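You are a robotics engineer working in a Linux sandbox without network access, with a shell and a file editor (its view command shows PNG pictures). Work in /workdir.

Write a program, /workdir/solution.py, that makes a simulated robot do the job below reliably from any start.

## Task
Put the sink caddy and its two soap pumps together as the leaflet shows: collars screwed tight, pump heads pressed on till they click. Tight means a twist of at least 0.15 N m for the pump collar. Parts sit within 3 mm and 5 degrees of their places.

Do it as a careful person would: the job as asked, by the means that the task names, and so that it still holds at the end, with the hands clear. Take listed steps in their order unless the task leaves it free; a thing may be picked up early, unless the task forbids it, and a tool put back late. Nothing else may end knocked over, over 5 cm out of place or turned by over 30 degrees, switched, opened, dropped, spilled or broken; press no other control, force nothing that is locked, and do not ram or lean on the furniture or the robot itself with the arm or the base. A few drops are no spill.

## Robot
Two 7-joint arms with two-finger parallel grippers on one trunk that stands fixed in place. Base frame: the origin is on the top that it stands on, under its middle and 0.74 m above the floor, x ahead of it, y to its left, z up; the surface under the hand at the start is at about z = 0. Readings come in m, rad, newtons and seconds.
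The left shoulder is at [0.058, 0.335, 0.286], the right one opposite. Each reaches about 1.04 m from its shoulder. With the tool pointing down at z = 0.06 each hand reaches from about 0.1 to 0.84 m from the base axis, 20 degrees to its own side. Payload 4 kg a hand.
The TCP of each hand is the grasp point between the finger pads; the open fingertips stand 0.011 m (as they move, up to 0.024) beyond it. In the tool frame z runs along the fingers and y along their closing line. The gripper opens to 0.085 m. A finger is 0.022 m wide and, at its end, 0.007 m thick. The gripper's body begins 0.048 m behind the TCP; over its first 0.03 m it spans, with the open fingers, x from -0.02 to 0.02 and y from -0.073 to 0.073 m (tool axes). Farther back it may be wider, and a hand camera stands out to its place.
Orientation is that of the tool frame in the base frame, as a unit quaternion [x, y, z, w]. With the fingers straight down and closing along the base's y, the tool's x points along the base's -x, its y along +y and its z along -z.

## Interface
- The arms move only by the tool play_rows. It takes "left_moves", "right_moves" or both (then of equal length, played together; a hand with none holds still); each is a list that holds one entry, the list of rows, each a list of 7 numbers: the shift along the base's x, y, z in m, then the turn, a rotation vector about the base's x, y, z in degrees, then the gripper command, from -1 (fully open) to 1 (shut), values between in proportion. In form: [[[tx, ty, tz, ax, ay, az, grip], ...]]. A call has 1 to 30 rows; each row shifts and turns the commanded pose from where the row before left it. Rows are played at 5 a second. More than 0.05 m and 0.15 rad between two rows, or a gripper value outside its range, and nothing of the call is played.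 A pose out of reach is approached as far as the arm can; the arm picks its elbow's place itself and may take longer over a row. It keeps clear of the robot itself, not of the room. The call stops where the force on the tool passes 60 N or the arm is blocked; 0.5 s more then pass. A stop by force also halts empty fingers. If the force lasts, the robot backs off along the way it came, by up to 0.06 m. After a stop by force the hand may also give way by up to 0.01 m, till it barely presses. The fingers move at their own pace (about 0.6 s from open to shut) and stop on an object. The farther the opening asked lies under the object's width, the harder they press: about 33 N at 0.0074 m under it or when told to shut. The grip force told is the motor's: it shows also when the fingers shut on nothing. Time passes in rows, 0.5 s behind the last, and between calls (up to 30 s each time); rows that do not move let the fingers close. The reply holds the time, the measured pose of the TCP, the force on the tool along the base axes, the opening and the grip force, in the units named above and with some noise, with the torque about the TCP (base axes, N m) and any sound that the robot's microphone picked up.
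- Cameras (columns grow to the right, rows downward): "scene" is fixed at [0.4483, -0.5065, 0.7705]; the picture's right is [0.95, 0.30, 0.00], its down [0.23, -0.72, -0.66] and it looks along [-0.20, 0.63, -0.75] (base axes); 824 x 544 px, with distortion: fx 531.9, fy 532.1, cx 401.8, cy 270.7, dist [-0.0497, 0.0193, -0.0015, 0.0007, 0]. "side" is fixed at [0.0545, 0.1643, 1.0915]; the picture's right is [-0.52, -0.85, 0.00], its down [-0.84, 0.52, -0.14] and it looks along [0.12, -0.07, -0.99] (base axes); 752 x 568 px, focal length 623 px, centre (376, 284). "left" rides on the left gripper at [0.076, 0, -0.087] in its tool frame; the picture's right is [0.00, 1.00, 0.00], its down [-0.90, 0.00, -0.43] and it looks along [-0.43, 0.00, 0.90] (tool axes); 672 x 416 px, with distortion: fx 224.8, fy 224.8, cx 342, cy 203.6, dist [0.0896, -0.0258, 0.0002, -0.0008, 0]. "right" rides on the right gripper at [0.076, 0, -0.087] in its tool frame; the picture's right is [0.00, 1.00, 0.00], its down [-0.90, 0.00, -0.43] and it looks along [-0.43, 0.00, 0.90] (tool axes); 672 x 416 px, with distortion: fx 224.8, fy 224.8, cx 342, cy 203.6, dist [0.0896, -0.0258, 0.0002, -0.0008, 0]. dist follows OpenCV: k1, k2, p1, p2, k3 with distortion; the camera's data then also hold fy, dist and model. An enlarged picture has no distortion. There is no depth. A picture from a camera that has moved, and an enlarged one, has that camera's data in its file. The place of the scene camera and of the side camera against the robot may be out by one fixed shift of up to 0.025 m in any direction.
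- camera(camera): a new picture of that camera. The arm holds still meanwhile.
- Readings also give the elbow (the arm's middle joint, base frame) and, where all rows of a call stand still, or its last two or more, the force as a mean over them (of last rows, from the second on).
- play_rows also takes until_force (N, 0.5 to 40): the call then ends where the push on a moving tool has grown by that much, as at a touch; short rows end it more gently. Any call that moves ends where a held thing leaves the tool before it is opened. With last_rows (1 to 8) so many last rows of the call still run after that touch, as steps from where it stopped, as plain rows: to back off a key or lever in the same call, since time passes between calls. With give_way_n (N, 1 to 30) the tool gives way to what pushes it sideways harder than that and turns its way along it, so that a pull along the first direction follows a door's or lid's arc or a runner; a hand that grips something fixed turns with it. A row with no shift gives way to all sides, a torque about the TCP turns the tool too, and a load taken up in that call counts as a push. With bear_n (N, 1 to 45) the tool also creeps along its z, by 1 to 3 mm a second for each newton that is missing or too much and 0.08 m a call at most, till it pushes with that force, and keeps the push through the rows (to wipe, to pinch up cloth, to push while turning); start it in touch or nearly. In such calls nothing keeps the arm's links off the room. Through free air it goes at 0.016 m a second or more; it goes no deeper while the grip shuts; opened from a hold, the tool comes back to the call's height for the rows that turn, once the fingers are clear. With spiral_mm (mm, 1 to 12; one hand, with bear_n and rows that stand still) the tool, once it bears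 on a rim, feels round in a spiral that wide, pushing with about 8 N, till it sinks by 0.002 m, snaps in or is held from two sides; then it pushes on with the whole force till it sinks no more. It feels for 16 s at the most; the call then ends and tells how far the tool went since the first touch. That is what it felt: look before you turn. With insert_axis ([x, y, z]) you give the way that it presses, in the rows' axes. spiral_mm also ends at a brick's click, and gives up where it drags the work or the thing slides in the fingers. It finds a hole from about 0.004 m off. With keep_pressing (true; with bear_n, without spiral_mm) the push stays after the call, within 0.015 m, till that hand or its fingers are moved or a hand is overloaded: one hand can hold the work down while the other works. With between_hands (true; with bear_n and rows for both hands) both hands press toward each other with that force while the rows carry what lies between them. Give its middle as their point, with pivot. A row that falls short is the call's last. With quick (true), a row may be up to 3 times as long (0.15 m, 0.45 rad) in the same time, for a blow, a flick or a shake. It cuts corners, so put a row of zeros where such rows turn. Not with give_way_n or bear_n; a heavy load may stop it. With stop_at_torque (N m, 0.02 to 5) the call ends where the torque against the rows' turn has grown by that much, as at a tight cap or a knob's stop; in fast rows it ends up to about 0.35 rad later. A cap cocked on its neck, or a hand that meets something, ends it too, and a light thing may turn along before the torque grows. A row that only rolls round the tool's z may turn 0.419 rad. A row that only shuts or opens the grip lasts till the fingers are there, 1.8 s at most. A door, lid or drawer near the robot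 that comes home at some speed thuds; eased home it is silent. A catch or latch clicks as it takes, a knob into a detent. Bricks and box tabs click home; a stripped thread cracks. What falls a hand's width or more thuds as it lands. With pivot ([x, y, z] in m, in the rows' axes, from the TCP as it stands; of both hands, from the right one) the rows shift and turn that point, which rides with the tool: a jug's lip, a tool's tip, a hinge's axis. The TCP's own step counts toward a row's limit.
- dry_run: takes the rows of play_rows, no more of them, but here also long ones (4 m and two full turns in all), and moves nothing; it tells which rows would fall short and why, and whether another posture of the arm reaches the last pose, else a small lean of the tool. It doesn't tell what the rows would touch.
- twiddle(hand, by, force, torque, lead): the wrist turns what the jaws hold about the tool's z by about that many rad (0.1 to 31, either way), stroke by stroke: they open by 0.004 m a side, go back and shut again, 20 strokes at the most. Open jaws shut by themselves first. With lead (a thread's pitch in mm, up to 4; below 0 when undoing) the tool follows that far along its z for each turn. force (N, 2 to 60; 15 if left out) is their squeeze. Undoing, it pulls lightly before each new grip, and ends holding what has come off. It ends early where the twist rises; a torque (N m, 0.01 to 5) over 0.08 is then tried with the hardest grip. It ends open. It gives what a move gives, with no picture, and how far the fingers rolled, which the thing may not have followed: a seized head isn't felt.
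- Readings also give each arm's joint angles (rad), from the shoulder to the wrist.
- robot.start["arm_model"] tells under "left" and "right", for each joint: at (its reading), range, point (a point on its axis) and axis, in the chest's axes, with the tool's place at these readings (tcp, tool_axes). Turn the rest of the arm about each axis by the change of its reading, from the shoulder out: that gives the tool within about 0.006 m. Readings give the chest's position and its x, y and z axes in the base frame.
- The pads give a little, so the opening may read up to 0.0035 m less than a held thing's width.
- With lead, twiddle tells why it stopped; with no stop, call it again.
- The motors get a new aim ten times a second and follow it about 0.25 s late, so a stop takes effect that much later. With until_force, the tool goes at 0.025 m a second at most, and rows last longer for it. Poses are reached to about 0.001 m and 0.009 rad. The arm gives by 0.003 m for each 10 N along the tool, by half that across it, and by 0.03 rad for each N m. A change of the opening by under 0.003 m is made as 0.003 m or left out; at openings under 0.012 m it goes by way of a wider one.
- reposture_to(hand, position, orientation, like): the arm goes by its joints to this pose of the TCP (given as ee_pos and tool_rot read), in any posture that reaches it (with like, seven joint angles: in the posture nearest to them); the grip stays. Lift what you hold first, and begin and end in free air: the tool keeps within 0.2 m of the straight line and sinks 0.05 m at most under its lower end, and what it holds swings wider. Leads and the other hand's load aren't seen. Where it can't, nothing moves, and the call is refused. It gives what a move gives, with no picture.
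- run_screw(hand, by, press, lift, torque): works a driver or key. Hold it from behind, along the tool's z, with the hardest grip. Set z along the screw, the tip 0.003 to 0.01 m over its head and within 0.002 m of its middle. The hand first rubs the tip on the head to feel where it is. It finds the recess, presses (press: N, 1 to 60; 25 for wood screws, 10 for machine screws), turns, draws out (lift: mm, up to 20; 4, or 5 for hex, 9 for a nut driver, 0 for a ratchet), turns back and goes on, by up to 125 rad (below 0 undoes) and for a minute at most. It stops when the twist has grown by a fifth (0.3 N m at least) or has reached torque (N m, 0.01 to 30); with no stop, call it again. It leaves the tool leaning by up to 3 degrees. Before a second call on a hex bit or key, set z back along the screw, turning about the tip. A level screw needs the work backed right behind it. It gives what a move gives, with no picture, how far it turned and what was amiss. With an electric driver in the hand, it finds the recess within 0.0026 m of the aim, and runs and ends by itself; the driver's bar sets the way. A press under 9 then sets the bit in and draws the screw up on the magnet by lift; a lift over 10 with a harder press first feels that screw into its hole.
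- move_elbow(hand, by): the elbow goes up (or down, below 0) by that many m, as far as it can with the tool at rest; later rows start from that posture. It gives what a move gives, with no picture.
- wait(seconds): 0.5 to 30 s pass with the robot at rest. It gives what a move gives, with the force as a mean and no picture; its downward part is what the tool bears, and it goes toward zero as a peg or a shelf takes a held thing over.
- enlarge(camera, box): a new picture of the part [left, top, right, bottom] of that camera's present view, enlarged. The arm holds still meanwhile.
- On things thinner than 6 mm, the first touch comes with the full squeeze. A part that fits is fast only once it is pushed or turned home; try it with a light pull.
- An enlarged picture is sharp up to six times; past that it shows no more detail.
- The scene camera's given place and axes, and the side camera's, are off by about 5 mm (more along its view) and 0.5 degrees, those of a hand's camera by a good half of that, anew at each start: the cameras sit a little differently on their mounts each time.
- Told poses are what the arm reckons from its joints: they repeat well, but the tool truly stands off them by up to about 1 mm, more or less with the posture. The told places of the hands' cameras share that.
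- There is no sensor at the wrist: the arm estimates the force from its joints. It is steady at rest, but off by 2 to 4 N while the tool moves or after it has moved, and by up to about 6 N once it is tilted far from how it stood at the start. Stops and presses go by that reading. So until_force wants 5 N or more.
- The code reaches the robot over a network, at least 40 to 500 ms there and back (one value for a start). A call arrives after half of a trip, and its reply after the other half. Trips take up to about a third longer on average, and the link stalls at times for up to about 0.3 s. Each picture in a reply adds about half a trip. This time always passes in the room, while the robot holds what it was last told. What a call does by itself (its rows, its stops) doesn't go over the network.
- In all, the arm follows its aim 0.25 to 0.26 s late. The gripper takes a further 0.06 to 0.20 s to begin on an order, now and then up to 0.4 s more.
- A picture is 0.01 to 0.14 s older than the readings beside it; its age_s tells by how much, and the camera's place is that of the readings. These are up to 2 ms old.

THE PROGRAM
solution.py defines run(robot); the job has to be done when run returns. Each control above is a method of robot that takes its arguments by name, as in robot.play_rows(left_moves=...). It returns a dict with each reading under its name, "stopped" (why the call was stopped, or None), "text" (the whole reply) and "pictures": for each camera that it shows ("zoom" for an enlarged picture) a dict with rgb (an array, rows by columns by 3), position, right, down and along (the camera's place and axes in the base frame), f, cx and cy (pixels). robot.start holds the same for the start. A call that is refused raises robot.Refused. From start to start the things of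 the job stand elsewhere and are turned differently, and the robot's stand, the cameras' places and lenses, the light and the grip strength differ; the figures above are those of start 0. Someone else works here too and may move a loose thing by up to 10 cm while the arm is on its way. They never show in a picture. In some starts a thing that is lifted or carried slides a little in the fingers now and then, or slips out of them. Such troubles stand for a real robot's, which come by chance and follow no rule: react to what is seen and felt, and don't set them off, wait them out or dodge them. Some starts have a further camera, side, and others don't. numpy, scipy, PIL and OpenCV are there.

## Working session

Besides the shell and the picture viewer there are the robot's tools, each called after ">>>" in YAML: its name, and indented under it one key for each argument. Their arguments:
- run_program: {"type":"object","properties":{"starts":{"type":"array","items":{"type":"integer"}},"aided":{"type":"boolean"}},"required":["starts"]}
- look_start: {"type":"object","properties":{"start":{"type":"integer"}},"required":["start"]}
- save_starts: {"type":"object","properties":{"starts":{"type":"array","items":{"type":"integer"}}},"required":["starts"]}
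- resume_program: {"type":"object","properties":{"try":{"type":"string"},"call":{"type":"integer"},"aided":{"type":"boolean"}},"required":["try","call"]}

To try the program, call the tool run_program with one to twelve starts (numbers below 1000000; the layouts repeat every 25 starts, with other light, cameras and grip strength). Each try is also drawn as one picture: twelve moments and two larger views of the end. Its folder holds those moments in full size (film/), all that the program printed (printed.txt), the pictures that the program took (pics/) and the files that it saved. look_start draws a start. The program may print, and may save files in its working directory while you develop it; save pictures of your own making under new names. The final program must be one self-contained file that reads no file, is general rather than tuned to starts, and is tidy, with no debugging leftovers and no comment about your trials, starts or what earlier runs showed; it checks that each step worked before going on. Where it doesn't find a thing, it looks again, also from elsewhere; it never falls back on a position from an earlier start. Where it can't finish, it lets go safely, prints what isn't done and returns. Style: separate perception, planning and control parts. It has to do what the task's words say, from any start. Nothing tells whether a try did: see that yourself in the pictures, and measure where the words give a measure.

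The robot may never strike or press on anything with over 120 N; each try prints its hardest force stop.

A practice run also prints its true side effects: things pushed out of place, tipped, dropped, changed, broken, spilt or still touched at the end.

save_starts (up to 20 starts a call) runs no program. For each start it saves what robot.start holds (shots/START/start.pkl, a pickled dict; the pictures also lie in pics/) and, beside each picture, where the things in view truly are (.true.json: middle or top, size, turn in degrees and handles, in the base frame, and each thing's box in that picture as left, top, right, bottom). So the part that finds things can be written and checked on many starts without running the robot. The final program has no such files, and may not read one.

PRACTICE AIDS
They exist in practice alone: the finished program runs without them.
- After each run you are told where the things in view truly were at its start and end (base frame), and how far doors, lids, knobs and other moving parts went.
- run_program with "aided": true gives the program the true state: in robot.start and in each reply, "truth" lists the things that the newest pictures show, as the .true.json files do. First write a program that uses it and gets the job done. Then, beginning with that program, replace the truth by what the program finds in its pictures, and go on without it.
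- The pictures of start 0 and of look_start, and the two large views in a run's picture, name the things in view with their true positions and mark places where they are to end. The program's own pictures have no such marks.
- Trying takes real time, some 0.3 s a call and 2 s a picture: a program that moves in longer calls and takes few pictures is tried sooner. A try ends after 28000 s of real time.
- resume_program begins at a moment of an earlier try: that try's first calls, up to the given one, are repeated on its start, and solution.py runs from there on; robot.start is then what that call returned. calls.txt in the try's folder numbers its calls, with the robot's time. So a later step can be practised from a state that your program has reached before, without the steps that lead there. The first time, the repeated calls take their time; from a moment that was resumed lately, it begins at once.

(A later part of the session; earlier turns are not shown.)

```bash
cd /workdir; cat src/60_planning.py
```

```text
# ======================================================================================
# Planning: grasps, clearance and paths
# ======================================================================================

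TRAVEL_HEIGHT = 0.135
TRAVEL_GAP = 0.02
FINGER_PLAY = 0.014
RELEASE_PLAY = 0.007
PUSHING_OPENING = 0.002
PITCHES = np.radians([0, 15, -15, 30, -30, 45, -45, 60, -60, 75, -75, 90, -90, 105, -105, 120, -120, 135, -135,
                      150, -150, 180])


class Trouble(Exception):
    """Something did not go as planned."""


def pad_centre(width):
    """The point of the tool frame about which the pads hold a part of this width."""
    return UP * (fingertip(width) - 0.008)


def grasp(shape, hold, pitch, side):
    """The tool's pose, in a part's frame, whose fingers reach down to the height `hold`."""
    axes, height = tool_axes(side, pitch), hold + 0.008 * abs(math.cos(pitch)) + 0.011 * abs(math.sin(pitch))
    return Pose(UP * height - axes @ pad_centre(shape.width), axes)


def pinch(point, beyond, width, axes):
    """The tool's pose, and the width, for fingers that close on a point of a part and reach `beyond` it."""
    return Pose(point + axes[:, 2] * (beyond - fingertip(width)), axes), width


def over_table(tool, width, height):
    """The tool's pose, raised if need be till the fingertips are so high over the table."""
    tips = hand_balls(width)[:FINGERTIP_BALLS]
    return tool.raised(max(0.0, height - (tool.apply(tips[:, :3])[:, 2] - tips[:, 3]).min()))


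def endwise_grasps(shape):
    """Pinches of a lying part by its top and its foot, for where there is no room on both sides of it."""
    for along, sign in itertools.product(map(heading, np.arange(24) * math.pi / 12), (1, -1)):
        yield pinch(shape.middle, 0.006, shape.height, np.c_[np.cross(sign * UP, along), sign * UP, along])


def fallen_head_grasps():
    """A fallen head cannot be stood up in its usual grasp: it is rolled from its top onto a flank by its skirt,
    and from there onto its foot while it is pinched between its spout's tip and its back."""
    def by_skirt(side, pitch):
        return pinch(UP * (0.001 + 0.007 * math.cos(pitch) ** 2), 0.004, 0.022, tool_axes(side, pitch))

    for down in (math.atan2(y, x) for x, y, _ in HEAD.undersides[2:]):
        between_ends = 0.0135 * heading(down - math.copysign(math.pi / 2, down)) + 0.0027 * heading(down) + 0.019 * UP
        for side, sign in ((down, -1), (down + math.pi, 1)):
            for pitch in np.radians(np.arange(90, 150, 15)):
                yield by_skirt(side, sign * pitch)
            for pitch in np.radians(np.arange(15, 120, 15)):
                yield pinch(between_ends, 0.008, 0.053, tool_axes(side, sign * pitch))
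    for side, pitch in itertools.product(np.arange(12) * math.pi / 6, np.radians([180, 155, -155])):
        yield by_skirt(side, pitch)


@functools.cache
def grasps_of(shape):
    """Rows of (tool pose, width, cost, family); grasps of one family cannot be told apart once the part is held."""
    sides = np.radians([0, 15, -15, 30, -30, 180, 165, -165, 150, -150]) if shape is HEAD else shape.turns()
    rows = [(grasp(shape, hold, pitch, side), shape.width, 0.3 * rank + (shape is HEAD) * 2 * abs(math.sin(side)),
             (hold, pitch, side * (shape is HEAD)))
            for rank, hold in enumerate(shape.holds) for pitch in PITCHES for side in sides
            if shape is not HEAD or abs(pitch) < 1.6]
    others = [*(endwise_grasps(shape) if shape in (PLUNGER, COLLAR, HEAD, CUP) else ()),
              *(fallen_head_grasps() if shape is HEAD else ())]
    return rows + [(tool, width, 2.0, family) for family, (tool, width) in enumerate(others)]


class Berth:
    """Where a part is to be left: its pose there, and how far it slides straight down into it if it is a seat."""

    def __init__(self, shape, pose, depth=None):
        self.shape, self.pose, self.depth, self.is_seat = shape, pose, depth or 0.01, depth is not None


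class Dock:
    """Where one hand takes or leaves a part: its pose there, how it sits in the hand and across what width, and the way out.

    The way leads straight up by `depth` and then along `out`, until the part has come up by `rise`.
    """

    def __init__(self, arm, shape, pose, in_hand, width, depth, cost=0.0, family=None):
        self.arm, self.shape, self.pose, self.in_hand, self.width = arm, shape, pose, in_hand, width
        self.depth, self.cost, self.family, self.out = depth, cost, family, UP
        self.tool = pose @ in_hand.inverse()
        self.rise = max(TRAVEL_HEIGHT - pose.p[2] - (shape.corners @ pose.R[2]).min(), depth + 0.05)

    def above(self, height):
        return self.tool.shifted(UP * min(height, self.depth) + self.out * max(height - self.depth, 0))

    @property
    def hover(self):
        return self.above(self.rise)

    def follow(self, pose):
        """Keeps the open hand's aim on a part that is found a little off."""
        change, centre = pose @ self.pose.inverse(), pad_centre(self.width)
        axes = turn(UP, change.yaw) @ self.tool.R
        self.pose, self.tool = pose, Pose(change.apply(self.tool.apply(centre)) - axes @ centre, axes)

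    def reseat(self, pose, in_hand):
        """Aims the held part anew at a pose, or at the turn of it that looks the same and is nearest."""
        twist = (pose.inverse() @ self.tool @ in_hand).yaw
        left_over = wrap(twist, 2 * math.pi / self.shape.repeats) if self.shape.repeats else 0.0
        self.pose, self.in_hand = pose.spun(twist - left_over), in_hand
        self.tool = self.pose @ in_hand.inverse()


class Planner:
    """Finds grasps, places and paths that keep clear of everything known."""

    def __init__(self, world, arms):
        self.world, self.arms = world, arms
        self.random = np.random.default_rng(0)
        self.refused = []
        self.visited = {arm.side: [] for arm in arms}
        self.working = None
        self.aside = {}

    # ---- clearance ----

    @staticmethod
    def body(arm, q, opening, load=None, tool=None):
        """Centres, radii and least gaps of the balls that cover hand, load and links at these joint angles."""
        p, R, joints, _ = arm.kinematics.forward(q)
        if tool:
            p, R = tool.p[None], tool.R[None]
        balls = hand_balls(opening)
        if load is not None:
            balls = np.r_[balls, np.c_[load, np.zeros(len(load)), np.full(len(load), 0.001)]]
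        links = [joints[:, 1] + s * (joints[:, 3] - joints[:, 1]) for s in (0.45, 0.6, 0.75, 0.9)]
        links += [joints[:, 3] + s * (joints[:, 5] - joints[:, 3]) for s in np.linspace(0, 1, 7)]
        centres = np.concatenate([p[:, None] + balls[:, :3] @ R.transpose(0, 2, 1), np.stack(links, 1)], 1)
        return (centres, np.r_[balls[:, 3], np.full(len(links), LINK_RADIUS + 0.008)],
                np.r_[balls[:, 4], np.full(len(links), 0.012)])

    def other(self, arm):
        return self.arms[1 - self.arms.index(arm)]

    def gaps(self, arm, q, opening, load=None, ignore=(), other_arm=False):
        """Each ball's room to spare toward the obstacles, and its height over the table.

        The other arm counts where it is now if `other_arm` is set, and else where it stands aside."""
        centres, radii, least = self.body(arm, q, opening, load)
        distance, other = self.world.distance(centres, ignore), self.other(arm)
        joints = other.joints if other_arm else self.aside.get(other.side)
        if joints is not None:
            balls, sizes, _ = self.body(other, joints[None], other.opening)
            big = sizes > 0.011
            apart = spatial.distance.cdist(centres.reshape(-1, 3), balls[0, big]) - sizes[big] - 0.02
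            distance = np.minimum(distance, apart.min(1).reshape(distance.shape))
        return distance - radii - least, centres[..., 2] - radii - least

    def strain(self, arm, poses, opening, load=None, ignore=(), other_arm=False):
        """How awkward each pose is for this arm; infinite where it cannot be taken."""
        p, R = np.array([pose.p for pose in poses]), np.array([pose.R for pose in poses])
        cost = np.full(len(poses), np.inf)
        q, room = arm.kinematics.inverse(p, R)
        reached = np.flatnonzero(room > 0.04)
        for rows in np.array_split(reached, 1 + len(reached) // 400) if len(reached) else ():
            gap, height = self.gaps(arm, q[rows], opening, load, ignore, other_arm)
            near = np.exp(-np.maximum(gap, 0) / 0.006)
            crowding = 0.03 * near.sum(1) + 0.4 * near[:, :FINGERTIP_BALLS].max(1) + 2 * near[:, FINGERTIP_BALLS:].max(1)
            posture = 2 * np.exp(-room[rows] / 0.15) + 0.6 * np.exp(-(q[rows, 1] / 0.15) ** 2)
            cost[rows] = np.where((gap.min(1) > 0) & (height.min(1) > -0.002), crowding + posture, np.inf)
        for side, pose in self.refused:
            if side == arm.side:
                cost += (np.linalg.norm(p - pose.p, axis=1) < 0.05) * (1 + 3 * (np.sum(R * pose.R, (1, 2)) > 2.8))
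        return cost

    def refuse(self, arm, pose):
        """Makes a pose that did not work out, and those like it, a poorer choice."""
        self.refused.append((arm.side, pose))

    # ---- taking and leaving parts ----

    def rate(self, docks, play, ignore):
        """Those of one arm's docks of one width that it can reach and draw out of, cheapest first."""
        if not docks:
            return []
        arm, opening = docks[0].arm, min(docks[0].width + play, WIDEST_OPENING)

        def passing(docks, share, weight):
            poses = [dock.above(dock.rise * share) for dock in docks]
            for dock, cost in zip(docks, self.strain(arm, poses, opening, ignore=ignore) if docks else ()):
                dock.cost += weight * cost
            return [dock for dock in docks if np.isfinite(dock.cost)]

        docks = passing(docks, 0, 1)
        for dock in list(docks):
            tilt = math.acos(min(1, -dock.tool.R[2, 2]))
            dock.cost += tilt * (1.2 if dock.tool.R[2, 0] > 0 else 1.6)
            if 0.2 < tilt < 1.25:
                docks.append(copy.copy(dock))
                docks[-1].out, docks[-1].cost = dock.tool.R[:, 2] / dock.tool.R[2, 2], dock.cost + 1
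        for share in (1, 0.7, 0.45, 0.25, 0.1):
            docks = passing(docks, share, 0.2)
        return sorted((dock for dock in docks if dock.out is UP or self.carries_clear(dock, ignore)), key=lambda d: d.cost)

    def carries_clear(self, dock, ignore):
        corners = dock.in_hand.apply(dock.shape.corners)
        swept = [dock.above(height).apply(corners) for height in np.linspace(dock.depth + 0.01, dock.rise, 8)]
        return self.world.distance(np.array(swept), ignore).min() > 0.003

    def picks(self, part):
        """The docks at which either arm can take a part, cheapest first."""
        return sorted((dock for arm in self.arms for dock in self.picks_by(arm, part)), key=lambda dock: dock.cost)

    def picks_by(self, arm, part):
        shape, depth = part.shape, 0.01
        while part.carrier and part.carrier.distance(part.corners + UP * depth).min() < 0.004:
            depth += 0.005
        docks = {}
        for tool, width, cost, family in grasps_of(shape):
            tool = part.pose @ tool
            if abs(tool.R[2, 1]) < 0.14 and tool.R[2, 2] < 0.05:
                tool = over_table(tool, width, 0.0015)
                cost += 0.3 * (arm is not self.working) + 0.05 * np.abs(tool.R - arm.pose.R).sum()
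                dock = Dock(arm, shape, part.pose, tool.inverse() @ part.pose, width, depth, cost, family)
                docks.setdefault(width, []).append(dock)
        return [dock for alike in docks.values() for dock in self.rate(alike, FINGER_PLAY, (part,))]

    def puts(self, arm, in_hand, width, berth, ignore=()):
        """The docks at which this arm can leave a part that it holds like this, cheapest first."""
        docks = [Dock(arm, berth.shape, berth.pose.spun(angle), in_hand, width, berth.depth)
                 for angle in berth.shape.turns() if width == berth.shape.width or not berth.is_seat]
        docks = [dock for dock in docks if abs(dock.tool.R[2, 1]) < 0.2 and dock.tool.R[2, 2] < 0.05]
        for dock in docks:
            dock.cost = 0.05 * np.abs(dock.tool.R - arm.pose.R).sum()
        return self.rate(docks, RELEASE_PLAY, ignore)

    def best_pick(self, part, berth, picks=None):
        """The cheapest pick after which the same hand can leave the part in the berth, and the cost of both."""
        best, least, tried = None, np.inf, set()
        for pick in picks or self.picks(part):
            if pick.cost < least and (pick.arm, pick.family) not in tried:
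                tried.add((pick.arm, pick.family))
                puts = self.puts(pick.arm, pick.in_hand, pick.width, berth, (part,))
                if puts and pick.cost + puts[0].cost < least:
                    best, least = pick, pick.cost + puts[0].cost
        return best, least

    def free_spots(self, near, radius, ignore=()):
        """Points of the bare table with this much room around them; open ones near a point come first."""
        room = self.world.room
        spots = room.ground[::3, ::3][(grown(room.hull, -8) & grown(room.bare, 4))[::3, ::3]]
        gap = np.minimum(self.world.distance(spots + UP * 0.015, ignore), self.world.distance(spots + UP * 0.1, ignore))
        cost = np.where(gap > radius, np.linalg.norm((spots - near)[:, :2], axis=1) - 4 * gap, np.inf)
        while cost.min() < np.inf:
            spot = spots[cost.argmin()]
            cost[np.linalg.norm(spots - spot, axis=1) < 0.07] = np.inf
            yield spot

    def resting_places(self, part, near):
        """Berths on the bare table: upright ones for a part that can stand, and lying ones for one that can lie."""
        shape = part.shape
        rests = [rest for rest in shape.rests if rest.R[2, 2] > -0.9 or part.pose.R[2, 2] < -0.9]
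        for spot in itertools.islice(self.free_spots(near, min(shape.extent + 0.02, 0.07), (part,)), 14):
            for rest in rests:
                for yaw in [0.0] if abs(rest.R[2, 2]) > 0.99 and shape.repeats in (0, 4) else np.arange(6) * math.pi / 3:
                    pose = upright(spot, yaw) @ rest
                    if self.world.distance(pose.apply(shape.corners), (part,)).min() > 0.012:
                        yield Berth(shape, pose)

    def prospect(self, part, berth, picks):
        """The cost of bringing a part to its berth. Where that takes more stops, it is guessed from how nearly
        a hand can take the part by its top."""
        guess = 32 + min((pick.cost + 20 * pick.in_hand.R[2, 2] for pick in picks), default=40)
        return min(self.best_pick(part, berth, picks)[1], guess)

    def detour(self, part, berth, picks):
        """One of the picks, and a place on the table from where the part can be taken anew and brought to its berth."""
        options, wanted = [], max(self.prospect(part, berth, picks) - 3, 10)
        for stop in self.resting_places(part, (part.pose.p + berth.pose.p) / 2) if picks else ():
            pick, cost = self.best_pick(part, stop, picks)
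            if pick:
                self.world.lose(part)
                there = Part(part.shape, stop.pose)
                options.append((cost + self.prospect(there, berth, self.picks(there)), pick, stop))
                self.world.move(part, part.pose)
                if sum(option[0] < wanted for option in options) >= 3 or len(options) > 100:
                    break
        return min(options, key=lambda option: option[0])[1:] if options else (None, None)

    def clearing(self, part):
        """A loose neighbour that keeps the hands from a part, with a pick for it and a berth farther off; or None."""
        def is_spared_by(neighbour):
            neighbour.known = False
            picks = self.picks(part)
            neighbour.known = True
            return bool(picks)

        gaps = {other: part.distance(other.corners).min() for other in self.world.placed
                if other is not part and not other.carrier and other.shape not in (CADDY, STAND)}
        for neighbour in sorted((n for n in gaps if gaps[n] < 0.1), key=lambda n: gaps[n] - is_spared_by(n)):
            picks = self.picks(neighbour)
            for stop in self.resting_places(neighbour, neighbour.pose.p) if picks else ():
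                if part.distance(stop.pose.p) > 0.12 and stop.pose.R[2, 2] > neighbour.pose.R[2, 2] - 0.5:
                    pick, _ = self.best_pick(neighbour, stop, picks)
                    if pick:
                        return neighbour, pick, stop
        return None

    def pushing_docks(self, arm, part, way):
        """The docks at which an arm's shut fingers stand right behind a part and can push it along this way."""
        back = np.arange(0, 0.1, 0.002)[:, None] * -unit(way)
        rear = (part.middle + back[part.distance(part.middle + back) < 0.004][-1]) * [1, 1, 0]
        leans = [np.eye(3), *(turn(heading(k * math.pi / 4), lean) for k in range(8) for lean in (0.3, 0.55, 0.8))]
        docks = []
        for gap, lean, side in itertools.product((0.008, 0.014), leans, np.arange(12) * math.pi / 6):
            tool = over_table(pinch(rear - gap * unit(way), 0, 0, lean @ tool_axes(side))[0], PUSHING_OPENING, 0.0025)
            docks.append(Dock(arm, part.shape, part.pose, tool.inverse() @ part.pose, PUSHING_OPENING, 0.01))
        docks = self.rate(docks, 0.0, ())
        for share in np.linspace(0.2, 1, 5):
            for height in (0, 0.04, 0.12) if share == 1 else (0,):
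                poses = [dock.above(height).shifted(way * share) for dock in docks]
                costs = self.strain(arm, poses, PUSHING_OPENING, ignore=(part,)) if docks else ()
                docks = [dock for dock, cost in zip(docks, costs) if np.isfinite(cost)]
        return docks

    def shove(self, part):
        """A dock and a way for pushing a part that no hand can take to where one can; or None."""
        inland, options = grown(self.world.room.hull, -8), []
        gap = min(self.world.distance(part.corners, (part,)).min(), 0.003) - 0.002
        self.world.lose(part)
        for length, bearing in itertools.product((0.05, 0.09, 0.15), np.arange(16) * math.pi / 8):
            way = length * heading(bearing)
            swept = part.corners + np.linspace(0, 1, 12)[:, None, None] * way
            if self.world.room.at(inland, part.middle + way) and self.world.distance(swept).min() > gap:
                picks = self.picks(Part(part.shape, part.pose.shifted(way)))
                options += [(pick.cost + 20 * length, way) for pick in picks[:1]]
        self.world.move(part, part.pose)
        for _, way in sorted(options, key=lambda option: option[0]):
            docks = [dock for arm in self.arms for dock in self.pushing_docks(arm, part, way)]
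            if docks:
                return min(docks, key=lambda dock: dock.cost), way
        return None

    def stroke(self, arm, collar, opening):
        """The dock at which this arm begins its longest free clockwise turn of a collar, and that turn's angle."""
        bearing = math.atan2(*(collar.pose.p - arm.kinematics.shoulder)[1::-1])
        step = math.radians(10)
        tools = [upright(collar.pose.p) @ grasp(COLLAR, 0.004, 0.0, bearing - k * step) for k in range(-15, 16)]
        cost = sum(self.strain(arm, [tool.raised(h) for tool in tools], opening, ignore=(collar,)) for h in (0, 0.04, 0.08))
        runs = [(count * step - 0.5 * cost[first:first + count + 1].mean(), first, count)
                for first in range(len(tools)) for count in range(5, 18) if first + count < len(tools)]
        merit, first, count = max(runs)
        return Dock(arm, COLLAR, collar.pose, tools[first].inverse() @ collar.pose, COLLAR.width, 0.025, 3 - merit), count * step

    # ---- paths ----

    def glide(self, a, b):
        """Joint angles at short steps from a to b."""
        return np.linspace(a, b, 3 + int(np.abs(b - a) @ [50, 50, 25, 35, 15, 15, 8]))

    def way_points(self, arm, goal):
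        """Poses worth passing through on the way to a goal: near both ends, drawn in, and anywhere between."""
        post = arm.kinematics.shoulder * [1, 1, 0]
        poses, bearings = [], []
        for end in (arm.pose, goal):
            bearings.append(math.atan2(*(end.p - post)[1::-1]))
            poses += [end.raised(height) for height in (0.04, 0.08, 0.14, 0.22)]
            poses += [end.shifted(-end.R[:, 2] * back) for back in (0.05, 0.12)]
            poses += [Pose(post + heading(bearings[-1]) * reach + UP * 0.3, axes)
                      for reach in (0.19, 0.23) for axes in (end.R, tool_axes(end.yaw))]
            for shift, spin in self.random.normal(size=(30, 2, 3)) * [[0.07, 0.07, 0.04], [0.15, 0.15, 0.6]]:
                poses.append(Pose(end.p + shift + UP * 0.04, Rotation.from_rotvec(spin).as_matrix() @ end.R))
        for _ in range(200):
            bearing = self.random.uniform(min(bearings) - 0.5, max(bearings) + 0.5)
            p = post + heading(bearing) * (0.15 + 0.44 * self.random.random() ** 1.5)
            axes = tool_axes(bearing + self.random.uniform(-2.6, 2.6))
            poses.append(Pose(p + UP * self.random.uniform(0.2, 0.48), axes))
        return poses + self.visited[arm.side][-30:]

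    @staticmethod
    def shortest_way(nodes, linked):
        """Indices that lead from the first node to the second over near neighbours that are `linked`, or None."""
        lengths = spatial.distance.cdist(*[nodes * [0.4, 0.5, 0.2, 0.35, 0.2, 0.2, 0.1]] * 2) + 0.01
        near = lengths.argsort(1).argsort(1) < np.r_[50, 50, np.full(len(nodes) - 2, 14)][:, None]
        lengths *= near | near.T
        for _ in range(600):
            _, before = csgraph.dijkstra(lengths, indices=0, return_predecessors=True)
            way = [1]
            while way[0] > 0:
                way.insert(0, before[way[0]])
            if way[0] < 0:
                return None
            broken = [(i, j) for i, j in zip(way, way[1:]) if not linked(i, j)]
            if not broken:
                return way
            for i, j in broken:
                lengths[i, j] = lengths[j, i] = 0
        return None

    def route(self, arm, goal):
        """Joint angles of the corners of a free path to the goal, or None."""
        last, room = arm.kinematics.solve(goal)
        nodes = np.array([arm.joints, last])

        def margins(q):
            gap, height = self.gaps(arm, q, arm.opening, arm.load, other_arm=True)
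            return gap.min(1), height.min(1)

        end_gaps, end_heights = margins(nodes)
        if room <= 0 or end_gaps[1] < -0.003:
            return None

        def free(q):
            gap, height = margins(q)
            away = spatial.distance.cdist(arm.kinematics.forward(q)[0], [arm.pose.p, goal.p])
            return ((gap > np.minimum((end_gaps - 0.003 + 0.08 * away).min(1), TRAVEL_GAP))
                    & (height > np.minimum((end_heights + 0.3 * away).min(1), TRAVEL_HEIGHT) - 0.012))

        @functools.cache
        def linked(i, j):
            return free(self.glide(nodes[i], nodes[j])).all()

        way = [0, 1]
        if not linked(0, 1):
            poses = self.way_points(arm, goal)
            q, room = arm.kinematics.inverse(np.array([w.p for w in poses]), np.array([w.R for w in poses]))
            q = q[(room > 0.06) & (np.abs(q[:, 1]) > 0.06)]
            nodes = np.r_[nodes, q[free(q)]]
            way = self.shortest_way(nodes, linked)
            if way is None:
                return None
        corners = [0]
        while corners[-1] != 1:
            corners.append(next(j for j in reversed(way) if linked(corners[-1], j)))
        self.visited[arm.side] += [Pose(*pose) for pose in zip(*arm.kinematics.forward(nodes[corners[:-1]])[:2])]
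        return list(nodes[corners])

    def parking(self, arm):
        """Poses, best first, where an idle arm stands aside on its own side."""
        shoulder = arm.kinematics.shoulder
        outward = math.copysign(1, shoulder[1])
        options = [(bearing, reach, side) for bearing in np.radians([75, 90, 60, 110, 130, 45, 150, 25, 0])
                   for reach in (0.46, 0.4, 0.33, 0.2) for side in (0, -1.5, 1.5)]
        poses = [Pose(shoulder * [1, 1, 0] + heading(outward * b) * r + UP * 0.36, tool_axes(outward * b + s))
                 for b, r, s in options]
        cost = self.strain(arm, poses, WIDEST_OPENING, arm.load) + [abs(b - 1.3) - 4 * r + 0.1 * abs(s) for b, r, s in options]
        cost += 6 * self.world.room.off_table(np.array([pose.p for pose in poses]))
        best = [poses[i] for i in np.argsort(cost)[:6] if np.isfinite(cost[i])]
        if best:
            self.aside[arm.side] = arm.kinematics.solve(best[0])[0]
        return best
```

```bash
cd /workdir; cat src/40_pictures.py | sed -n 1,150p; cat dev/tr.py dev/t_col.py dev/t_col2.py dev/t_seed.py
```

```text
# ======================================================================================
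# Perception: pictures and the map of the room
# ======================================================================================

class Picture:
    """A picture with its camera, and a mask of the pixels that the robot itself hides."""

    def __init__(self, data):
        self.rgb = data["rgb"]
        self.size = np.array(self.rgb.shape[1::-1])
        axes = Rotation.from_matrix(np.array([data["right"], data["down"], data["along"]]).T).as_matrix()
        self.camera = Pose(data["position"], axes)
        self.focal = np.array([data["f"], data.get("fy", data["f"])])
        self.centre = np.array([data["cx"], data["cy"]]) - 0.5
        self.distortion = np.array(data.get("dist", [0.0] * 5))
        self.hidden = np.zeros(self.rgb.shape[:2], bool)

    def project(self, points, camera=None):
        """Pixel of each point; far outside the picture for points that the lens cannot see."""
        camera = camera or self.camera
        local = (points - camera.p) @ camera.R
        depth = np.maximum(local[..., 2], 1e-3)
        x, y = local[..., 0] / depth, local[..., 1] / depth
        if not self.distortion.any():
            return np.where((local[..., 2] > 1e-3)[..., None], np.stack([x, y], -1) * self.focal + self.centre, -1e4)
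        r2 = np.minimum(x * x + y * y, 4.0)
        k1, k2, p1, p2, k3 = self.distortion
        radial = 1 + r2 * (k1 + r2 * (k2 + r2 * k3))
        bent = np.stack([x * radial + 2 * p1 * x * y + p2 * (r2 + 2 * x * x),
                         y * radial + 2 * p2 * x * y + p1 * (r2 + 2 * y * y)], -1)
        return np.where((r2 < 3.2)[..., None], bent * self.focal + self.centre, -1e4)

    def on_plane(self, pixels, height=0.0):
        """Where the rays through these pixels meet a level plane."""
        lens = np.array([[self.focal[0], 0, self.centre[0]], [0, self.focal[1], self.centre[1]], [0, 0, 1]])
        flat = cv2.undistortPoints(np.array(pixels, float).reshape(-1, 1, 2), lens, self.distortion)[:, 0]
        rays = np.c_[flat, np.ones(len(flat))] @ self.camera.R.T
        return self.camera.p + rays * ((height - self.camera.p[2]) / np.minimum(rays[:, 2], -0.02))[:, None]

    def pixels_per_metre(self, points):
        return self.focal[0] / np.maximum((points - self.camera.p) @ self.camera.R[:, 2], 0.02)

    def inside(self, pixels, border=1):
        return np.all((pixels >= border) & (pixels <= self.size - 1 - border), -1)

    def lookup(self, image, pixels):
        """The image's value at each pixel, and zero outside it."""
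        x, y = np.moveaxis(np.clip(np.rint(pixels), 0, self.size - 1).astype(int), -1, 0)
        inside = self.inside(pixels, 0)
        return np.where(inside if image.ndim == 2 else inside[..., None], image[y, x], image.dtype.type(0))

    def covered_by(self, solids):
        """The pixels that these convex solids, each given by its corners, cover."""
        mask = np.zeros(self.rgb.shape[:2], np.uint8)
        for corners in solids:
            pixels = self.project(corners)
            pixels = pixels[pixels[:, 0] > -9e3]
            if len(pixels) > 2:
                cv2.fillConvexPoly(mask, cv2.convexHull(np.rint(pixels).astype(np.int32)), 1)
        return mask.astype(bool)

    def smooth(self):
        return cv2.GaussianBlur(self.rgb.astype(np.float32), (0, 0), 0.8)

    def colours(self, blur=0.8):
        """Log brightness, red against blue, and green against both."""
        red, green, blue = np.moveaxis(np.log(cv2.GaussianBlur(self.rgb.astype(np.float32), (0, 0), blur) + 4), -1, 0)
        return np.dstack([(red + green + blue) / 3, red - blue, green - (red + blue) / 2])


def disc(radius):
    return cv2.getStructuringElement(cv2.MORPH_ELLIPSE, (2 * radius + 1,) * 2)


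def grown(mask, radius):
    """The mask widened by so many pixels, or narrowed for a radius under 0."""
    return (cv2.dilate if radius > 0 else cv2.erode)(mask.astype(np.uint8), disc(abs(radius))).astype(bool)


def large_patches(mask, least):
    _, labels, stats, _ = cv2.connectedComponentsWithStats(mask.astype(np.uint8), connectivity=4)
    return mask & (stats[:, cv2.CC_STAT_AREA] >= least)[labels]


def ramp(value, low, high):
    """Goes from 0 at `low` to 1 at `high`."""
    return np.clip((value - low) / (high - low), 0, 1)


class Scan:
    """A wide picture sorted into the table's warm colour, the smooth and bare part of that, and the parts' colours.

    `usual` is the table's tone for this camera; where it is not given, the table has to fill much of the picture.
    """

    def __init__(self, picture, usual=None):
        self.picture = picture
        colours = picture.colours()
        brightness, warmth, greenness = np.moveaxis(colours, -1, 0)
        slopes = [cv2.Sobel(picture.colours(1.0), -1, k, 1 - k, scale=1 / 8) for k in (0, 1)]
        smooth = np.linalg.norm(np.dstack(slopes), axis=-1) * np.exp(np.minimum(brightness - 4.4, 0)) < 0.035
        tone, untinted = warmth + 0.2 * (brightness - 4.7), np.abs(greenness - 0.07) < 0.09
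        counts, bins = np.histogram(tone[smooth & untinted & ~picture.hidden], np.arange(0.44, 1.0, 0.02))
        counts = ndimage.gaussian_filter1d(counts.astype(float), 1.5)
        peaks = (counts == ndimage.maximum_filter1d(counts, 7)) & (counts >= 0.3 * counts.max())
        self.usual = usual or bins[:-1][peaks][-1] + 0.01
        glaring = (picture.smooth[..., 0] > 244) & (warmth > 0.12) & (tone < self.usual + 0.22)
        wooden = ((np.abs(tone - self.usual - 0.03) < 0.19) & untinted | glaring) & ~picture.hidden
        self.table = large_patches(grown(grown(wooden, -1), 1), 500)
        self.bare = self.table & grown(grown(large_patches(self.table & smooth, 300), 2), -2)
        lighter, warmer, _ = np.moveaxis(colours - self.table_around(colours), -1, 0)
        neutral = ramp(np.abs(warmth - 0.05), 0.35, 0.15) * ramp(np.abs(greenness), 0.12, 0.06)
        self.shades = {
            "amber": ramp(warmer, 0.12, 0.35),
            "green": ramp(greenness, 0.15, 0.25) * ramp(warmth, 0.7, 0.4),
            "grey": neutral,
            "white": neutral * ramp(lighter, -0.5, -0.2),
            "black": ramp(lighter, -0.15, -0.5) * ramp(warmer, 0.15, -0.05) * ramp(np.abs(greenness), 0.16, 0.1),
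            "steel": ramp(warmer, -0.04, -0.16) * ramp(warmth, -0.4, -0.2) * ramp(greenness, 0.16, 0.1) * ramp(lighter, -1, -0.6),
            "mirror": np.maximum(neutral, 0.6 * ~self.bare * ramp(np.abs(warmer), 0.6, 0.4)),
            "wood": grown(grown(~smooth, 5), -4) * ramp(np.abs(warmer), 0.45, 0.3) * ramp(lighter, -1.1, -0.7)}

    def table_around(self, colours):
        """The colour of the bare table nearest to each pixel."""
        weighted = cv2.resize(np.dstack([colours, np.ones(self.bare.shape)]) * self.bare[..., None], None,
                              fx=0.25, fy=0.25, interpolation=cv2.INTER_AREA)
        spread = sum(cv2.GaussianBlur(weighted, (0, 0), reach) / reach ** 3 for reach in (2, 6, 18))
        return cv2.resize(spread[..., :3] / (spread[..., 3:] + 1e-12), self.picture.size)

    def share(self, shade, points):
        """The mean of a map over the last axis of these points, leaving out those that cannot be seen."""
        pixels = self.picture.project(points)
        seen = self.picture.lookup(~self.picture.hidden, pixels)
        return np.sum(self.picture.lookup(shade, pixels) * seen, -1) / np.maximum(seen.sum(-1), 0.6 * seen.shape[-1])


class Room:
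    """The table's extent, the wall behind it and a height map of the things that are no parts."""

    CELL = 0.01
    ORIGIN = np.array([-0.7, -1.25, 0.0])
    LEVELS = np.arange(0.01, 0.28, 0.02)

    def __init__(self):
        self.ground = self.ORIGIN + np.moveaxis(np.mgrid[:170, :250, :1], 0, -1)[:, :, 0] * self.CELL
        self.votes = np.zeros((2, *self.ground.shape[:2]))
        self.views, self.excused = [], []
"""access to the traces of online runs"""
from rec import *
from mont import mont
G = source(); globals().update({k: v for k, v in G.items() if not k.startswith("__")})
np.set_printoptions(precision=2, suppress=True, linewidth=200)
SHAPES = {s.name: s for s in NAMES.values()}; SHAPES.update({"stand": STAND, "full stand": FULL_STAND})
def rundir(run): return glob.glob(f"/workdir/runs/{run}*")[0]
def pic(run, n):
    d = pickle.load(open(f"{rundir(run)}/rec/p{n:03d}.pkl", "rb")); p = Picture.__new__(Picture)
    p.rgb = cv2.imdecode(d["rgb"], 1); p.size = np.array(p.rgb.shape[1::-1]); p.hidden = cv2.imdecode(d["hidden"], 0) > 0
    p.camera = Pose(*d["camera"]); p.focal, p.centre, p.distortion, p.truth, p.call, p.n = d["focal"], d["centre"], d["distortion"], d["truth"], d["call"], n
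    return p
def mrec(run, n):
    d = pickle.load(open(f"{rundir(run)}/rec/m{n:03d}.pkl", "rb"))
    b = Belief(Pose(*d["belief"][0]), Pose(*d["belief"][1]), [0] * 3, [0] * 3); b.spread = d["belief"][2]
    d.update(belief=b, shape=SHAPES[d["shape"]], pics=[pic(run, k) for k in d["pictures"]], pose=Pose(*d["pose"]), others=[Part(SHAPES[n], Pose(*p)) for n, p in d["others"]])
    return d
def nearest_truth(p, shape, at):
    ts = [t for t in p.truth if NAMES.get(t["name"]) is shape]
    return min(ts, key=lambda t: np.linalg.norm(t["centre"] - at)) if ts else None
def bgr(p): return (255 * (p.rgb[..., ::-1] / 255.) ** 0.8).astype(np.uint8)
def drawn(p, shape, pose, others=(), outline=Outline, im=None, col=None):
    im = bgr(p) if im is None else im; lines = outline(shape, pose, p, others)
    for q, c in zip(lines.in_picture(pose, p)[0], lines.crisp):
        cv2.circle(im, tuple(np.rint(q * 16).astype(int)), 18, col or ((0, 255, 0) if c else (255, 0, 255)), -1, cv2.LINE_AA, 4)
    return im
def show(run, ms, out="/workdir/tmp/m1.png", cols=3, scale=0.75):
    ims, labels = [], []
    for n in ms:
        d = mrec(run, n); p = d["pics"][-1]
        ims.append(drawn(p, d["shape"], d["pose"], d["others"], PadOutline if d["by"] == "calibrate" else Outline)); labels.append("m%d %s %.2f" % (n, d["shape"].name, d["support"]))
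    mont(ims, cols, out, scale, labels)
if __name__ == "__main__":
    if sys.argv[2] == "p": mont([bgr(pic(sys.argv[1], int(k))) for k in sys.argv[3:]], 3 if len(sys.argv) > 7 else 2, "/workdir/tmp/m1.png", 0.75 if len(sys.argv) > 7 else 1, sys.argv[3:])
    else: show(sys.argv[1], list(map(int, sys.argv[2:])), cols=3 if len(sys.argv) > 6 else 2, scale=0.75 if len(sys.argv) > 6 else 1)
def unpack(d):
    p = Picture.__new__(Picture); p.rgb = cv2.imdecode(d["rgb"], 1); p.size = np.array(p.rgb.shape[1::-1]); p.hidden = cv2.imdecode(d["hidden"], 0) > 0
    p.camera = Pose(*d["camera"]); p.focal, p.centre, p.distortion, p.name = d["focal"], d["centre"], d["distortion"], d["cam"]; return p
TABLES = {0: (0, .73, -.55), 1: (0, .685, -1.01), 2: (0, .735, -1.05), 3: (-44, .545, -.45), 4: (0, .733, -.45), 5: (-44, .538, -.34), 6: (0, .683, -1.1), 7: (0, .69, -.89), 8: (0, .735, -.84), 9: (0, .68, -.79), 10: (0, .738, -1.16), 11: (0, .683, -.39)}
from tr import *
import re
def recs(shape, by, runs):
    for d in runs:
        run = d.split("/")[-1]
        for line in open(d + "/log.txt"):
            m = re.search(r" m(\d+) (\w+) %s " % shape, line)
            if m and m.group(2) in by: yield run, int(m.group(1)), line
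if __name__ == "__main__":
    out = []
    for run, n, line in recs("collar", ("measure",), sorted(glob.glob("/workdir/runs/025_*"))):
        d = mrec(run, n); p = d["pics"][-1]
        if d["pose"].p[2] > 0.05 or abs(d["pose"].R[2, 2]) < 0.9: continue
        t = nearest_truth(p, COLLAR, d["pose"].apply(COLLAR.middle))
        ss = []
        for rest in (COLLAR.rests[0], COLLAR.rests[2]):
            pose = upright(d["pose"].apply(COLLAR.middle) * [1, 1, 0]) @ rest
            m = best_match(COLLAR, Belief.resting(COLLAR, pose, 0.002), [p], d["others"], 0.001, tries=1); ss.append(m.support)
        print(run, n, "p%d" % p.n, "true tilt", t and t.get("tilt"), np.array(ss))
from t_col import *
def ring(p, top, r):
    a = np.arange(36) * math.pi / 18
    pts = top + np.stack([np.outer(r, np.cos(a)), np.outer(r, np.sin(a)), np.zeros((len(r), 36))], -1).reshape(-1, 3)
    px = p.project(pts); ok = p.lookup(~p.hidden, px)
    return np.log(p.lookup(p.smooth.mean(-1), px)[ok] + 4)
rows = []
for run, n, line in recs("collar", ("measure", "bear_out"), sorted(glob.glob("/workdir/runs/02[45]_*"))):
    if float(re.search(r"\['([0-9.]+)", line).group(1)) < 0.5: continue
    d = mrec(run, n); p = d["pics"][-1]
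    if d["pose"].p[2] > 0.05 or abs(d["pose"].R[2, 2]) < 0.9: continue
    mid = d["pose"].apply(COLLAR.middle); t = nearest_truth(p, COLLAR, mid)
    if not t or np.linalg.norm(t["centre"] - mid) > 0.008: continue
    top = mid + COLLAR.middle
    A, C, Rm = ring(p, top, np.array([0.0075, 0.009, 0.0105])), ring(p, top, np.array([0.001, 0.002, 0.003])), ring(p, top, np.array([0.0148, 0.0155]))
    if min(len(A), len(C), len(Rm)) < 30: print("hidden", run, n, t.get("tilt")); continue
    rows.append((t.get("tilt", 0), np.median(A) - np.median(C), np.median(A) - np.median(Rm), np.subtract(*np.percentile(A, [85, 15])), np.median(A), run, n, d["by"]))
up = [r for r in rows if r[0] < 20]; inv = [r for r in rows if r[0] > 160]
print(len(up), len(inv))
for k in (1, 2, 3, 4): print(k, np.percentile([r[k] for r in up], [0, 1, 5, 50, 95, 99, 100]), np.percentile([r[k] for r in inv], [0, 5, 50, 95, 100]))
for r in inv: print(np.array(r[:5]), r[5:])
for r in sorted(up, key=lambda r: r[2])[:5] + sorted(up, key=lambda r: r[1])[:5]: print(np.array(r[:5]), r[5:])
from t_col import *
CASES = [("025_start50", BARREL, 166, 268, [0.205, -0.131, 0.05]), ("025_start60", HEAD, 712, 872, [0.18, -0.465, 0.024]), ("025_start53", COLLAR, 571, 733, [0.12, 0.045, 0.149]),
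         ("025_start61", BRUSH, 716, 857, [0.431, -0.079, 0.07]), ("025_start55", BRUSH, 992, 1127, [0.19, 0.238, 0.032]), ("025_start56", HEAD, 624, 630, [0.275, -0.599, 0.023])]
if __name__ == "__main__":
  for run, shape, a, b, true in CASES:
    seen, out = set(), []
    for _, n, line in recs(shape.name, ("bear_out",), [rundir(run)]):
        if a <= int(line.split()[2]) <= b:
            d = mrec(run, n); p = d["pics"][-1]
            if p.n in seen: continue
            seen.add(p.n); mid = d["belief"].pose.apply(shape.middle); ray = unit(mid - p.camera.p); off = true - mid; off = off - ray * (off @ ray)
            if np.linalg.norm(off) < 0.04: out.append("m%d/p%d %.0fmm %.2f" % (n, p.n, 1000 * np.linalg.norm(off), d["support"]))
    print(run, shape.name, len(seen), out)
```

```bash
cd /workdir; cat dev/drop.py; cat dev/trace.py
```

```text
# ---- dev: let parts fall at random moments, to practise the recoveries
DROP = dict(rng=None, plan=set(), count=None, step=None, n=0)
@wrapped(Handling, "grip")
def _(old, self, part):
    old(self, part); step = DROP["step"]; rng = DROP["rng"]; DROP["count"] = None
    if step in DROP["plan"] and part.shape is step.shape and not step.part:
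        DROP["count"] = int(rng.integers(2, 7) if rng.random() < 0.45 else rng.integers(6, 24))
@wrapped(Arm, "play")
def _(old, self, rows, **k):
    moving = np.abs(np.array(rows)[:, :6]).max() > 1e-6
    if DROP["count"] is None or not self.held or k or not moving: return old(self, rows, **k)
    if DROP["count"] > len(rows): DROP["count"] -= len(rows); return old(self, rows, **k)
    n = DROP["count"] - 1; DROP["count"] = None; DROP["plan"].discard(DROP["step"]); shape = self.held.shape
    wide = self.command_for(self.opening + 0.012); spin = DROP["rng"].normal(size=3) * 2
    old(self, rows[:n] + [[*r[:3], *np.clip(np.add(r[3:6], spin), -4.5, 4.5), wide] for r in rows[n:n + 2]] + [[0] * 6 + [wide]] * 3)
    log("DROP", shape.name, self.carried.p); T.wait(seconds=2)
    seen = {}
    for cam in ("scene", self.side):
        T.camera(camera=cam); seen.update({t["name"]: t for t in T.truth if NAMES.get(t["name"]) is shape})
    for t in seen.values(): log("   TRUTH", t["name"], np.array(t["centre"]), t.get("tilt"))
    return old(self, [[0] * 6 + [1]])
@wrapped(Job, "perform")
def _(old, self, step):
    DROP["step"] = step; return old(self, step)
def carry_out(self):
    self.PATIENCE = 5; rng = DROP["rng"] = np.random.default_rng(int(self.robot.start["pictures"]["scene"]["rgb"].sum()) + SEED)
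    DROP["plan"] = {self.steps[i] for i in rng.choice(14, DROPS, replace=False, p=np.array(WEIGHTS) / sum(WEIGHTS))}
    self.explore()
    while not all(s.done for s in self.steps):
        try: self.persist(self.next_step)
        except Trouble as e:
            step = next(s for s in self.steps if not s.done); log("FAILED", step.name); _print("FAILED", step.name); DROP["count"] = None
            for action in (self.hands.withdraw, self.put_aside, self.hands.withdraw):
                with contextlib.suppress(Trouble): action()
            if self.holder: raise
            root = (step.below + [step])[1]
            for s in self.steps:
                if not s.done and root in s.below + [s]: s.done, s.part = True, None
            for p in self.lost:
                if p.shape in (CADDY, STAND): raise
                self.world.parts.remove(p)
        except Exception: log(traceback.format_exc()); _print("CRASH, see log"); raise
Job.carry_out = carry_out
SEED, DROPS, WEIGHTS = 0, 6, [0.6, 0.6, 1, 1, 1, 1, 1, 1, 1, 1, 1.3, 1.3, 1.2, 1.5]

import json, os, pickle, re, traceback
def png(a): return cv2.imencode(".png", a, [cv2.IMWRITE_PNG_COMPRESSION, 1])[1]
def pp(P): return (P.p, P.R)
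class Tracer:
    def __init__(s, robot):
        s._r = robot; s.start = robot.start; s.Refused = robot.Refused; s.truth = robot.start.get("truth", []); s.t = robot.start["t"]; s.calls = 0; s.n = 0; s.last = robot.start
        os.makedirs("rec", exist_ok=True)
    def __getattr__(s, name):
        f = getattr(s._r, name)
        def g(**k):
            t0 = s.t; before = s.last
            try: r = f(**k)
            except s.Refused as e: log("   REFUSED", name, str(e)[:200]); raise
            s.calls += 1; s.t = r.get("t", s.t)
            if "truth" in r and r.get("pictures"): s.truth = r["truth"]
            if "left_ee_pos" in r:
                s.last = r
                for d in ("left", "right"):
                    w0, w1 = before[d + "_gripper_width"], r[d + "_gripper_width"]
                    if w1 < 0.004 < w0: log("   SHUT", d, name, w0, w1, np.array(before[d + "_ee_pos"]), np.array(r[d + "_ee_pos"]), r[d + "_ft_force"], r["text"].split("\n")[0][:150])
            heard = [l for l in r["text"].split("\n") if "heard" in l]
            if heard: log("   HEARD", heard)
            if name == "reposture_to":
                key = k["hand"] + "_joint angles"; dq = np.abs(np.subtract(r[key], before[key])).max(); extra = s.t - t0 - 1.25 - 2.8 * dq
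                if np.abs(np.subtract(r[key], k["like"])).max() > 0.3: log("   reposture dq %.2f extra %.1f off-like %.2f" % (dq, extra, np.abs(np.subtract(r[key], k["like"])).max()))
            if name == "twiddle": log("   twiddle by %.2f rolled %s stopped %s" % (k["by"], r.get("fingers rolled"), r["stopped"]), np.array(r[k["hand"] + "_ee_pos"]))
            elif r.get("stopped"):
                side = "left" if "left_moves" in k else "right"
                log("   stopped:", r["stopped"][:90], {a: b for a, b in k.items() if "moves" not in a}, np.array(r.get(side + "_ee_pos")), "F", r.get(side + "_ft_force"))
            return r
        return g
T = None
_log = log
def log(*a): _log("%4d %5.0f" % (T.calls, T.t) if T else "", *a)
def print(*a): log("PRINT", *a); _print(*a)
def true_of(shape, p):
    ts = [t for t in T.truth if NAMES.get(t["name"]) is shape]
    return min(ts, key=lambda t: np.linalg.norm(t["centre"] - p)) if ts else None
def versus(shape, pose):
    t = true_of(shape, pose.apply(shape.middle))
    if not t: return ""
    if t.get("tilt", 0) > 20: return "true tilt %s centre err %s" % (t["tilt"], 1000 * (pose.apply(shape.middle) - t["centre"]))
    P = truth_pose(t); e = 1000 * (pose.apply(shape.middle) - P.apply(shape.middle))
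    return "err %.1f %.1f %.1f yaw %.1f tilt %.1f/%s" % (*e, math.degrees(wrap(pose.yaw - P.yaw, 2 * math.pi / shape.repeats)) if shape.repeats else 0, math.degrees(pose.lean), t.get("tilt"))
def wrapped(cls, name):
    def deco(f):
        old = getattr(cls, name); setattr(cls, name, lambda *a, **k: f(old, *a, **k))
    return deco
def keep(picture):
    if not hasattr(picture, "n"):
        picture.n = T.n; T.n += 1
        pickle.dump(dict(rgb=cv2.imencode(".jpg", picture.rgb, [cv2.IMWRITE_JPEG_QUALITY, 98, cv2.IMWRITE_JPEG_SAMPLING_FACTOR, cv2.IMWRITE_JPEG_SAMPLING_FACTOR_444])[1], hidden=png(picture.hidden.astype(np.uint8)), camera=pp(picture.camera), focal=picture.focal, centre=picture.centre,
                         distortion=picture.distortion, truth=T.truth, call=T.calls), open("rec/p%03d.pkl" % picture.n, "wb"))
    return picture.n
_best_match, MN = best_match, [0]
def best_match(shape, belief, pictures, others=(), *a, **k):
    m = _best_match(shape, belief, pictures, others, *a, **k); MN[0] += 1
    name = lambda sh: "full stand" if isinstance(sh, Group) else sh.name
    pickle.dump(dict(shape=name(shape), belief=(pp(belief.pose), pp(belief.frame), belief.spread), pictures=[keep(p) for p in pictures], others=[(name(o.shape), pp(o.pose)) for o in others], args=a,
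                     pose=pp(m.pose), support=m.support, by=traceback.extract_stack()[-2].name), open("rec/m%03d.pkl" % MN[0], "wb"))
    log("   m%03d %s %s sup %s change %s %s" % (MN[0], traceback.extract_stack()[-2].name, shape.name, ["%.2f" % m.supports.get(p, 0) for p in pictures], " ".join("%.1f" % x for x in np.r_[m.change[:3] * 1000, np.degrees(m.change[3:])]), versus(shape, m.pose) if "outline" not in k else ""))
    return m
@wrapped(Eyes, "scan")
def _(old, self, arm):
    s = old(self, arm); log("scan p%03d" % keep(s.picture), arm.side, arm.pose.p); return s
@wrapped(Handling, "enter")
def _(old, self, dock):
    log("dock", "put" if dock.arm.held else "get", dock.shape.name, dock.arm.side, dock.pose.p, "tilt %.0f cost %.1f" % (math.degrees(math.acos(min(1, -dock.tool.R[2, 2]))) * np.sign(dock.tool.R[2, 0]), dock.cost)); return old(self, dock)
@wrapped(Arm, "follow")
def _(old, self, corners, goal):
    old(self, corners, goal); off = np.abs(self.joints - corners[-1]).max()
    if off > 0.4 or len(corners) > 2: log("   route", self.side, len(corners), "off %.2f" % off)
@wrapped(Handling, "grip")
def _(old, self, part):
    try: old(self, part)
    finally: log("   grip", part.shape.name, "%.4f" % self.dock.arm.opening)
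@wrapped(Handling, "lower")
def _(old, self, *a, **k):
    h = old(self, *a, **k); log("   lower", a, k, "left %.1f" % (1000 * h)); return h
@wrapped(Job, "perform")
def _(old, self, step):
    log("STEP", step.name); return old(self, step)
@wrapped(Handling, "confirm")
def _(old, self, step):
    part = step.part
    try: old(self, step)
    finally: log("   confirm", step.name, 1000 * (part.middle - step.home.apply(part.shape.middle)), "yaw %.1f" % math.degrees(wrap(part.pose.yaw - step.home.yaw)))
@wrapped(Room, "carve")
def _(old, r, parts):
    old(r, parts); pickle.dump(dict(room={a: b for a, b in r.__dict__.items() if a not in ("views",)}, parts=[(p.shape.name, pp(p.pose)) for p in parts]), open("rec/room%d.pkl" % T.calls, "wb")); im = np.dstack([r.table * 60, r.bare * 90, np.clip(r.heights * 700 + 60 * (r.heights > 0), 0, 255)]).astype(np.uint8)
    for p in parts:
        for c in np.rint((p.corners - r.ORIGIN) / r.CELL).astype(int): im[c[0], c[1]] = 255
    cv2.imwrite("room.png", cv2.resize(im[::-1, ::-1], None, fx=2, fy=2, interpolation=cv2.INTER_NEAREST)); log("carved", len(r.views), r.wall)
@wrapped(Site, "cost")
def _(old, self, pose):
    c = old(self, pose); log("   site", pose.p, "%.0f" % math.degrees(pose.yaw), "%.1f" % c); return c
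@wrapped(Job, "carry_out")
def _(old, self):
    try: old(self)
    except Trouble: raise
    except Exception: log(traceback.format_exc()); _print("CRASH, see log"); raise
@wrapped(Arm, "play")
def _(old, self, rows, **k):
    r = old(self, rows, **k)
    if r == Arm.FELL_SHORT: log("   short", self.side, self.pose.p, self.joints, k)
    return r
_run = run
def run(robot):
    global T
    T = Tracer(robot)
    try: _run(T)
    except Exception: log(traceback.format_exc()); _print('CRASH, see log')
    log("END")
    if "truth" in robot.start:
        for cam in ("scene", "left", "right"): T.camera(camera=cam); pickle.dump(T.truth, open("rec/end_%s.pkl" % cam, "wb"))
```

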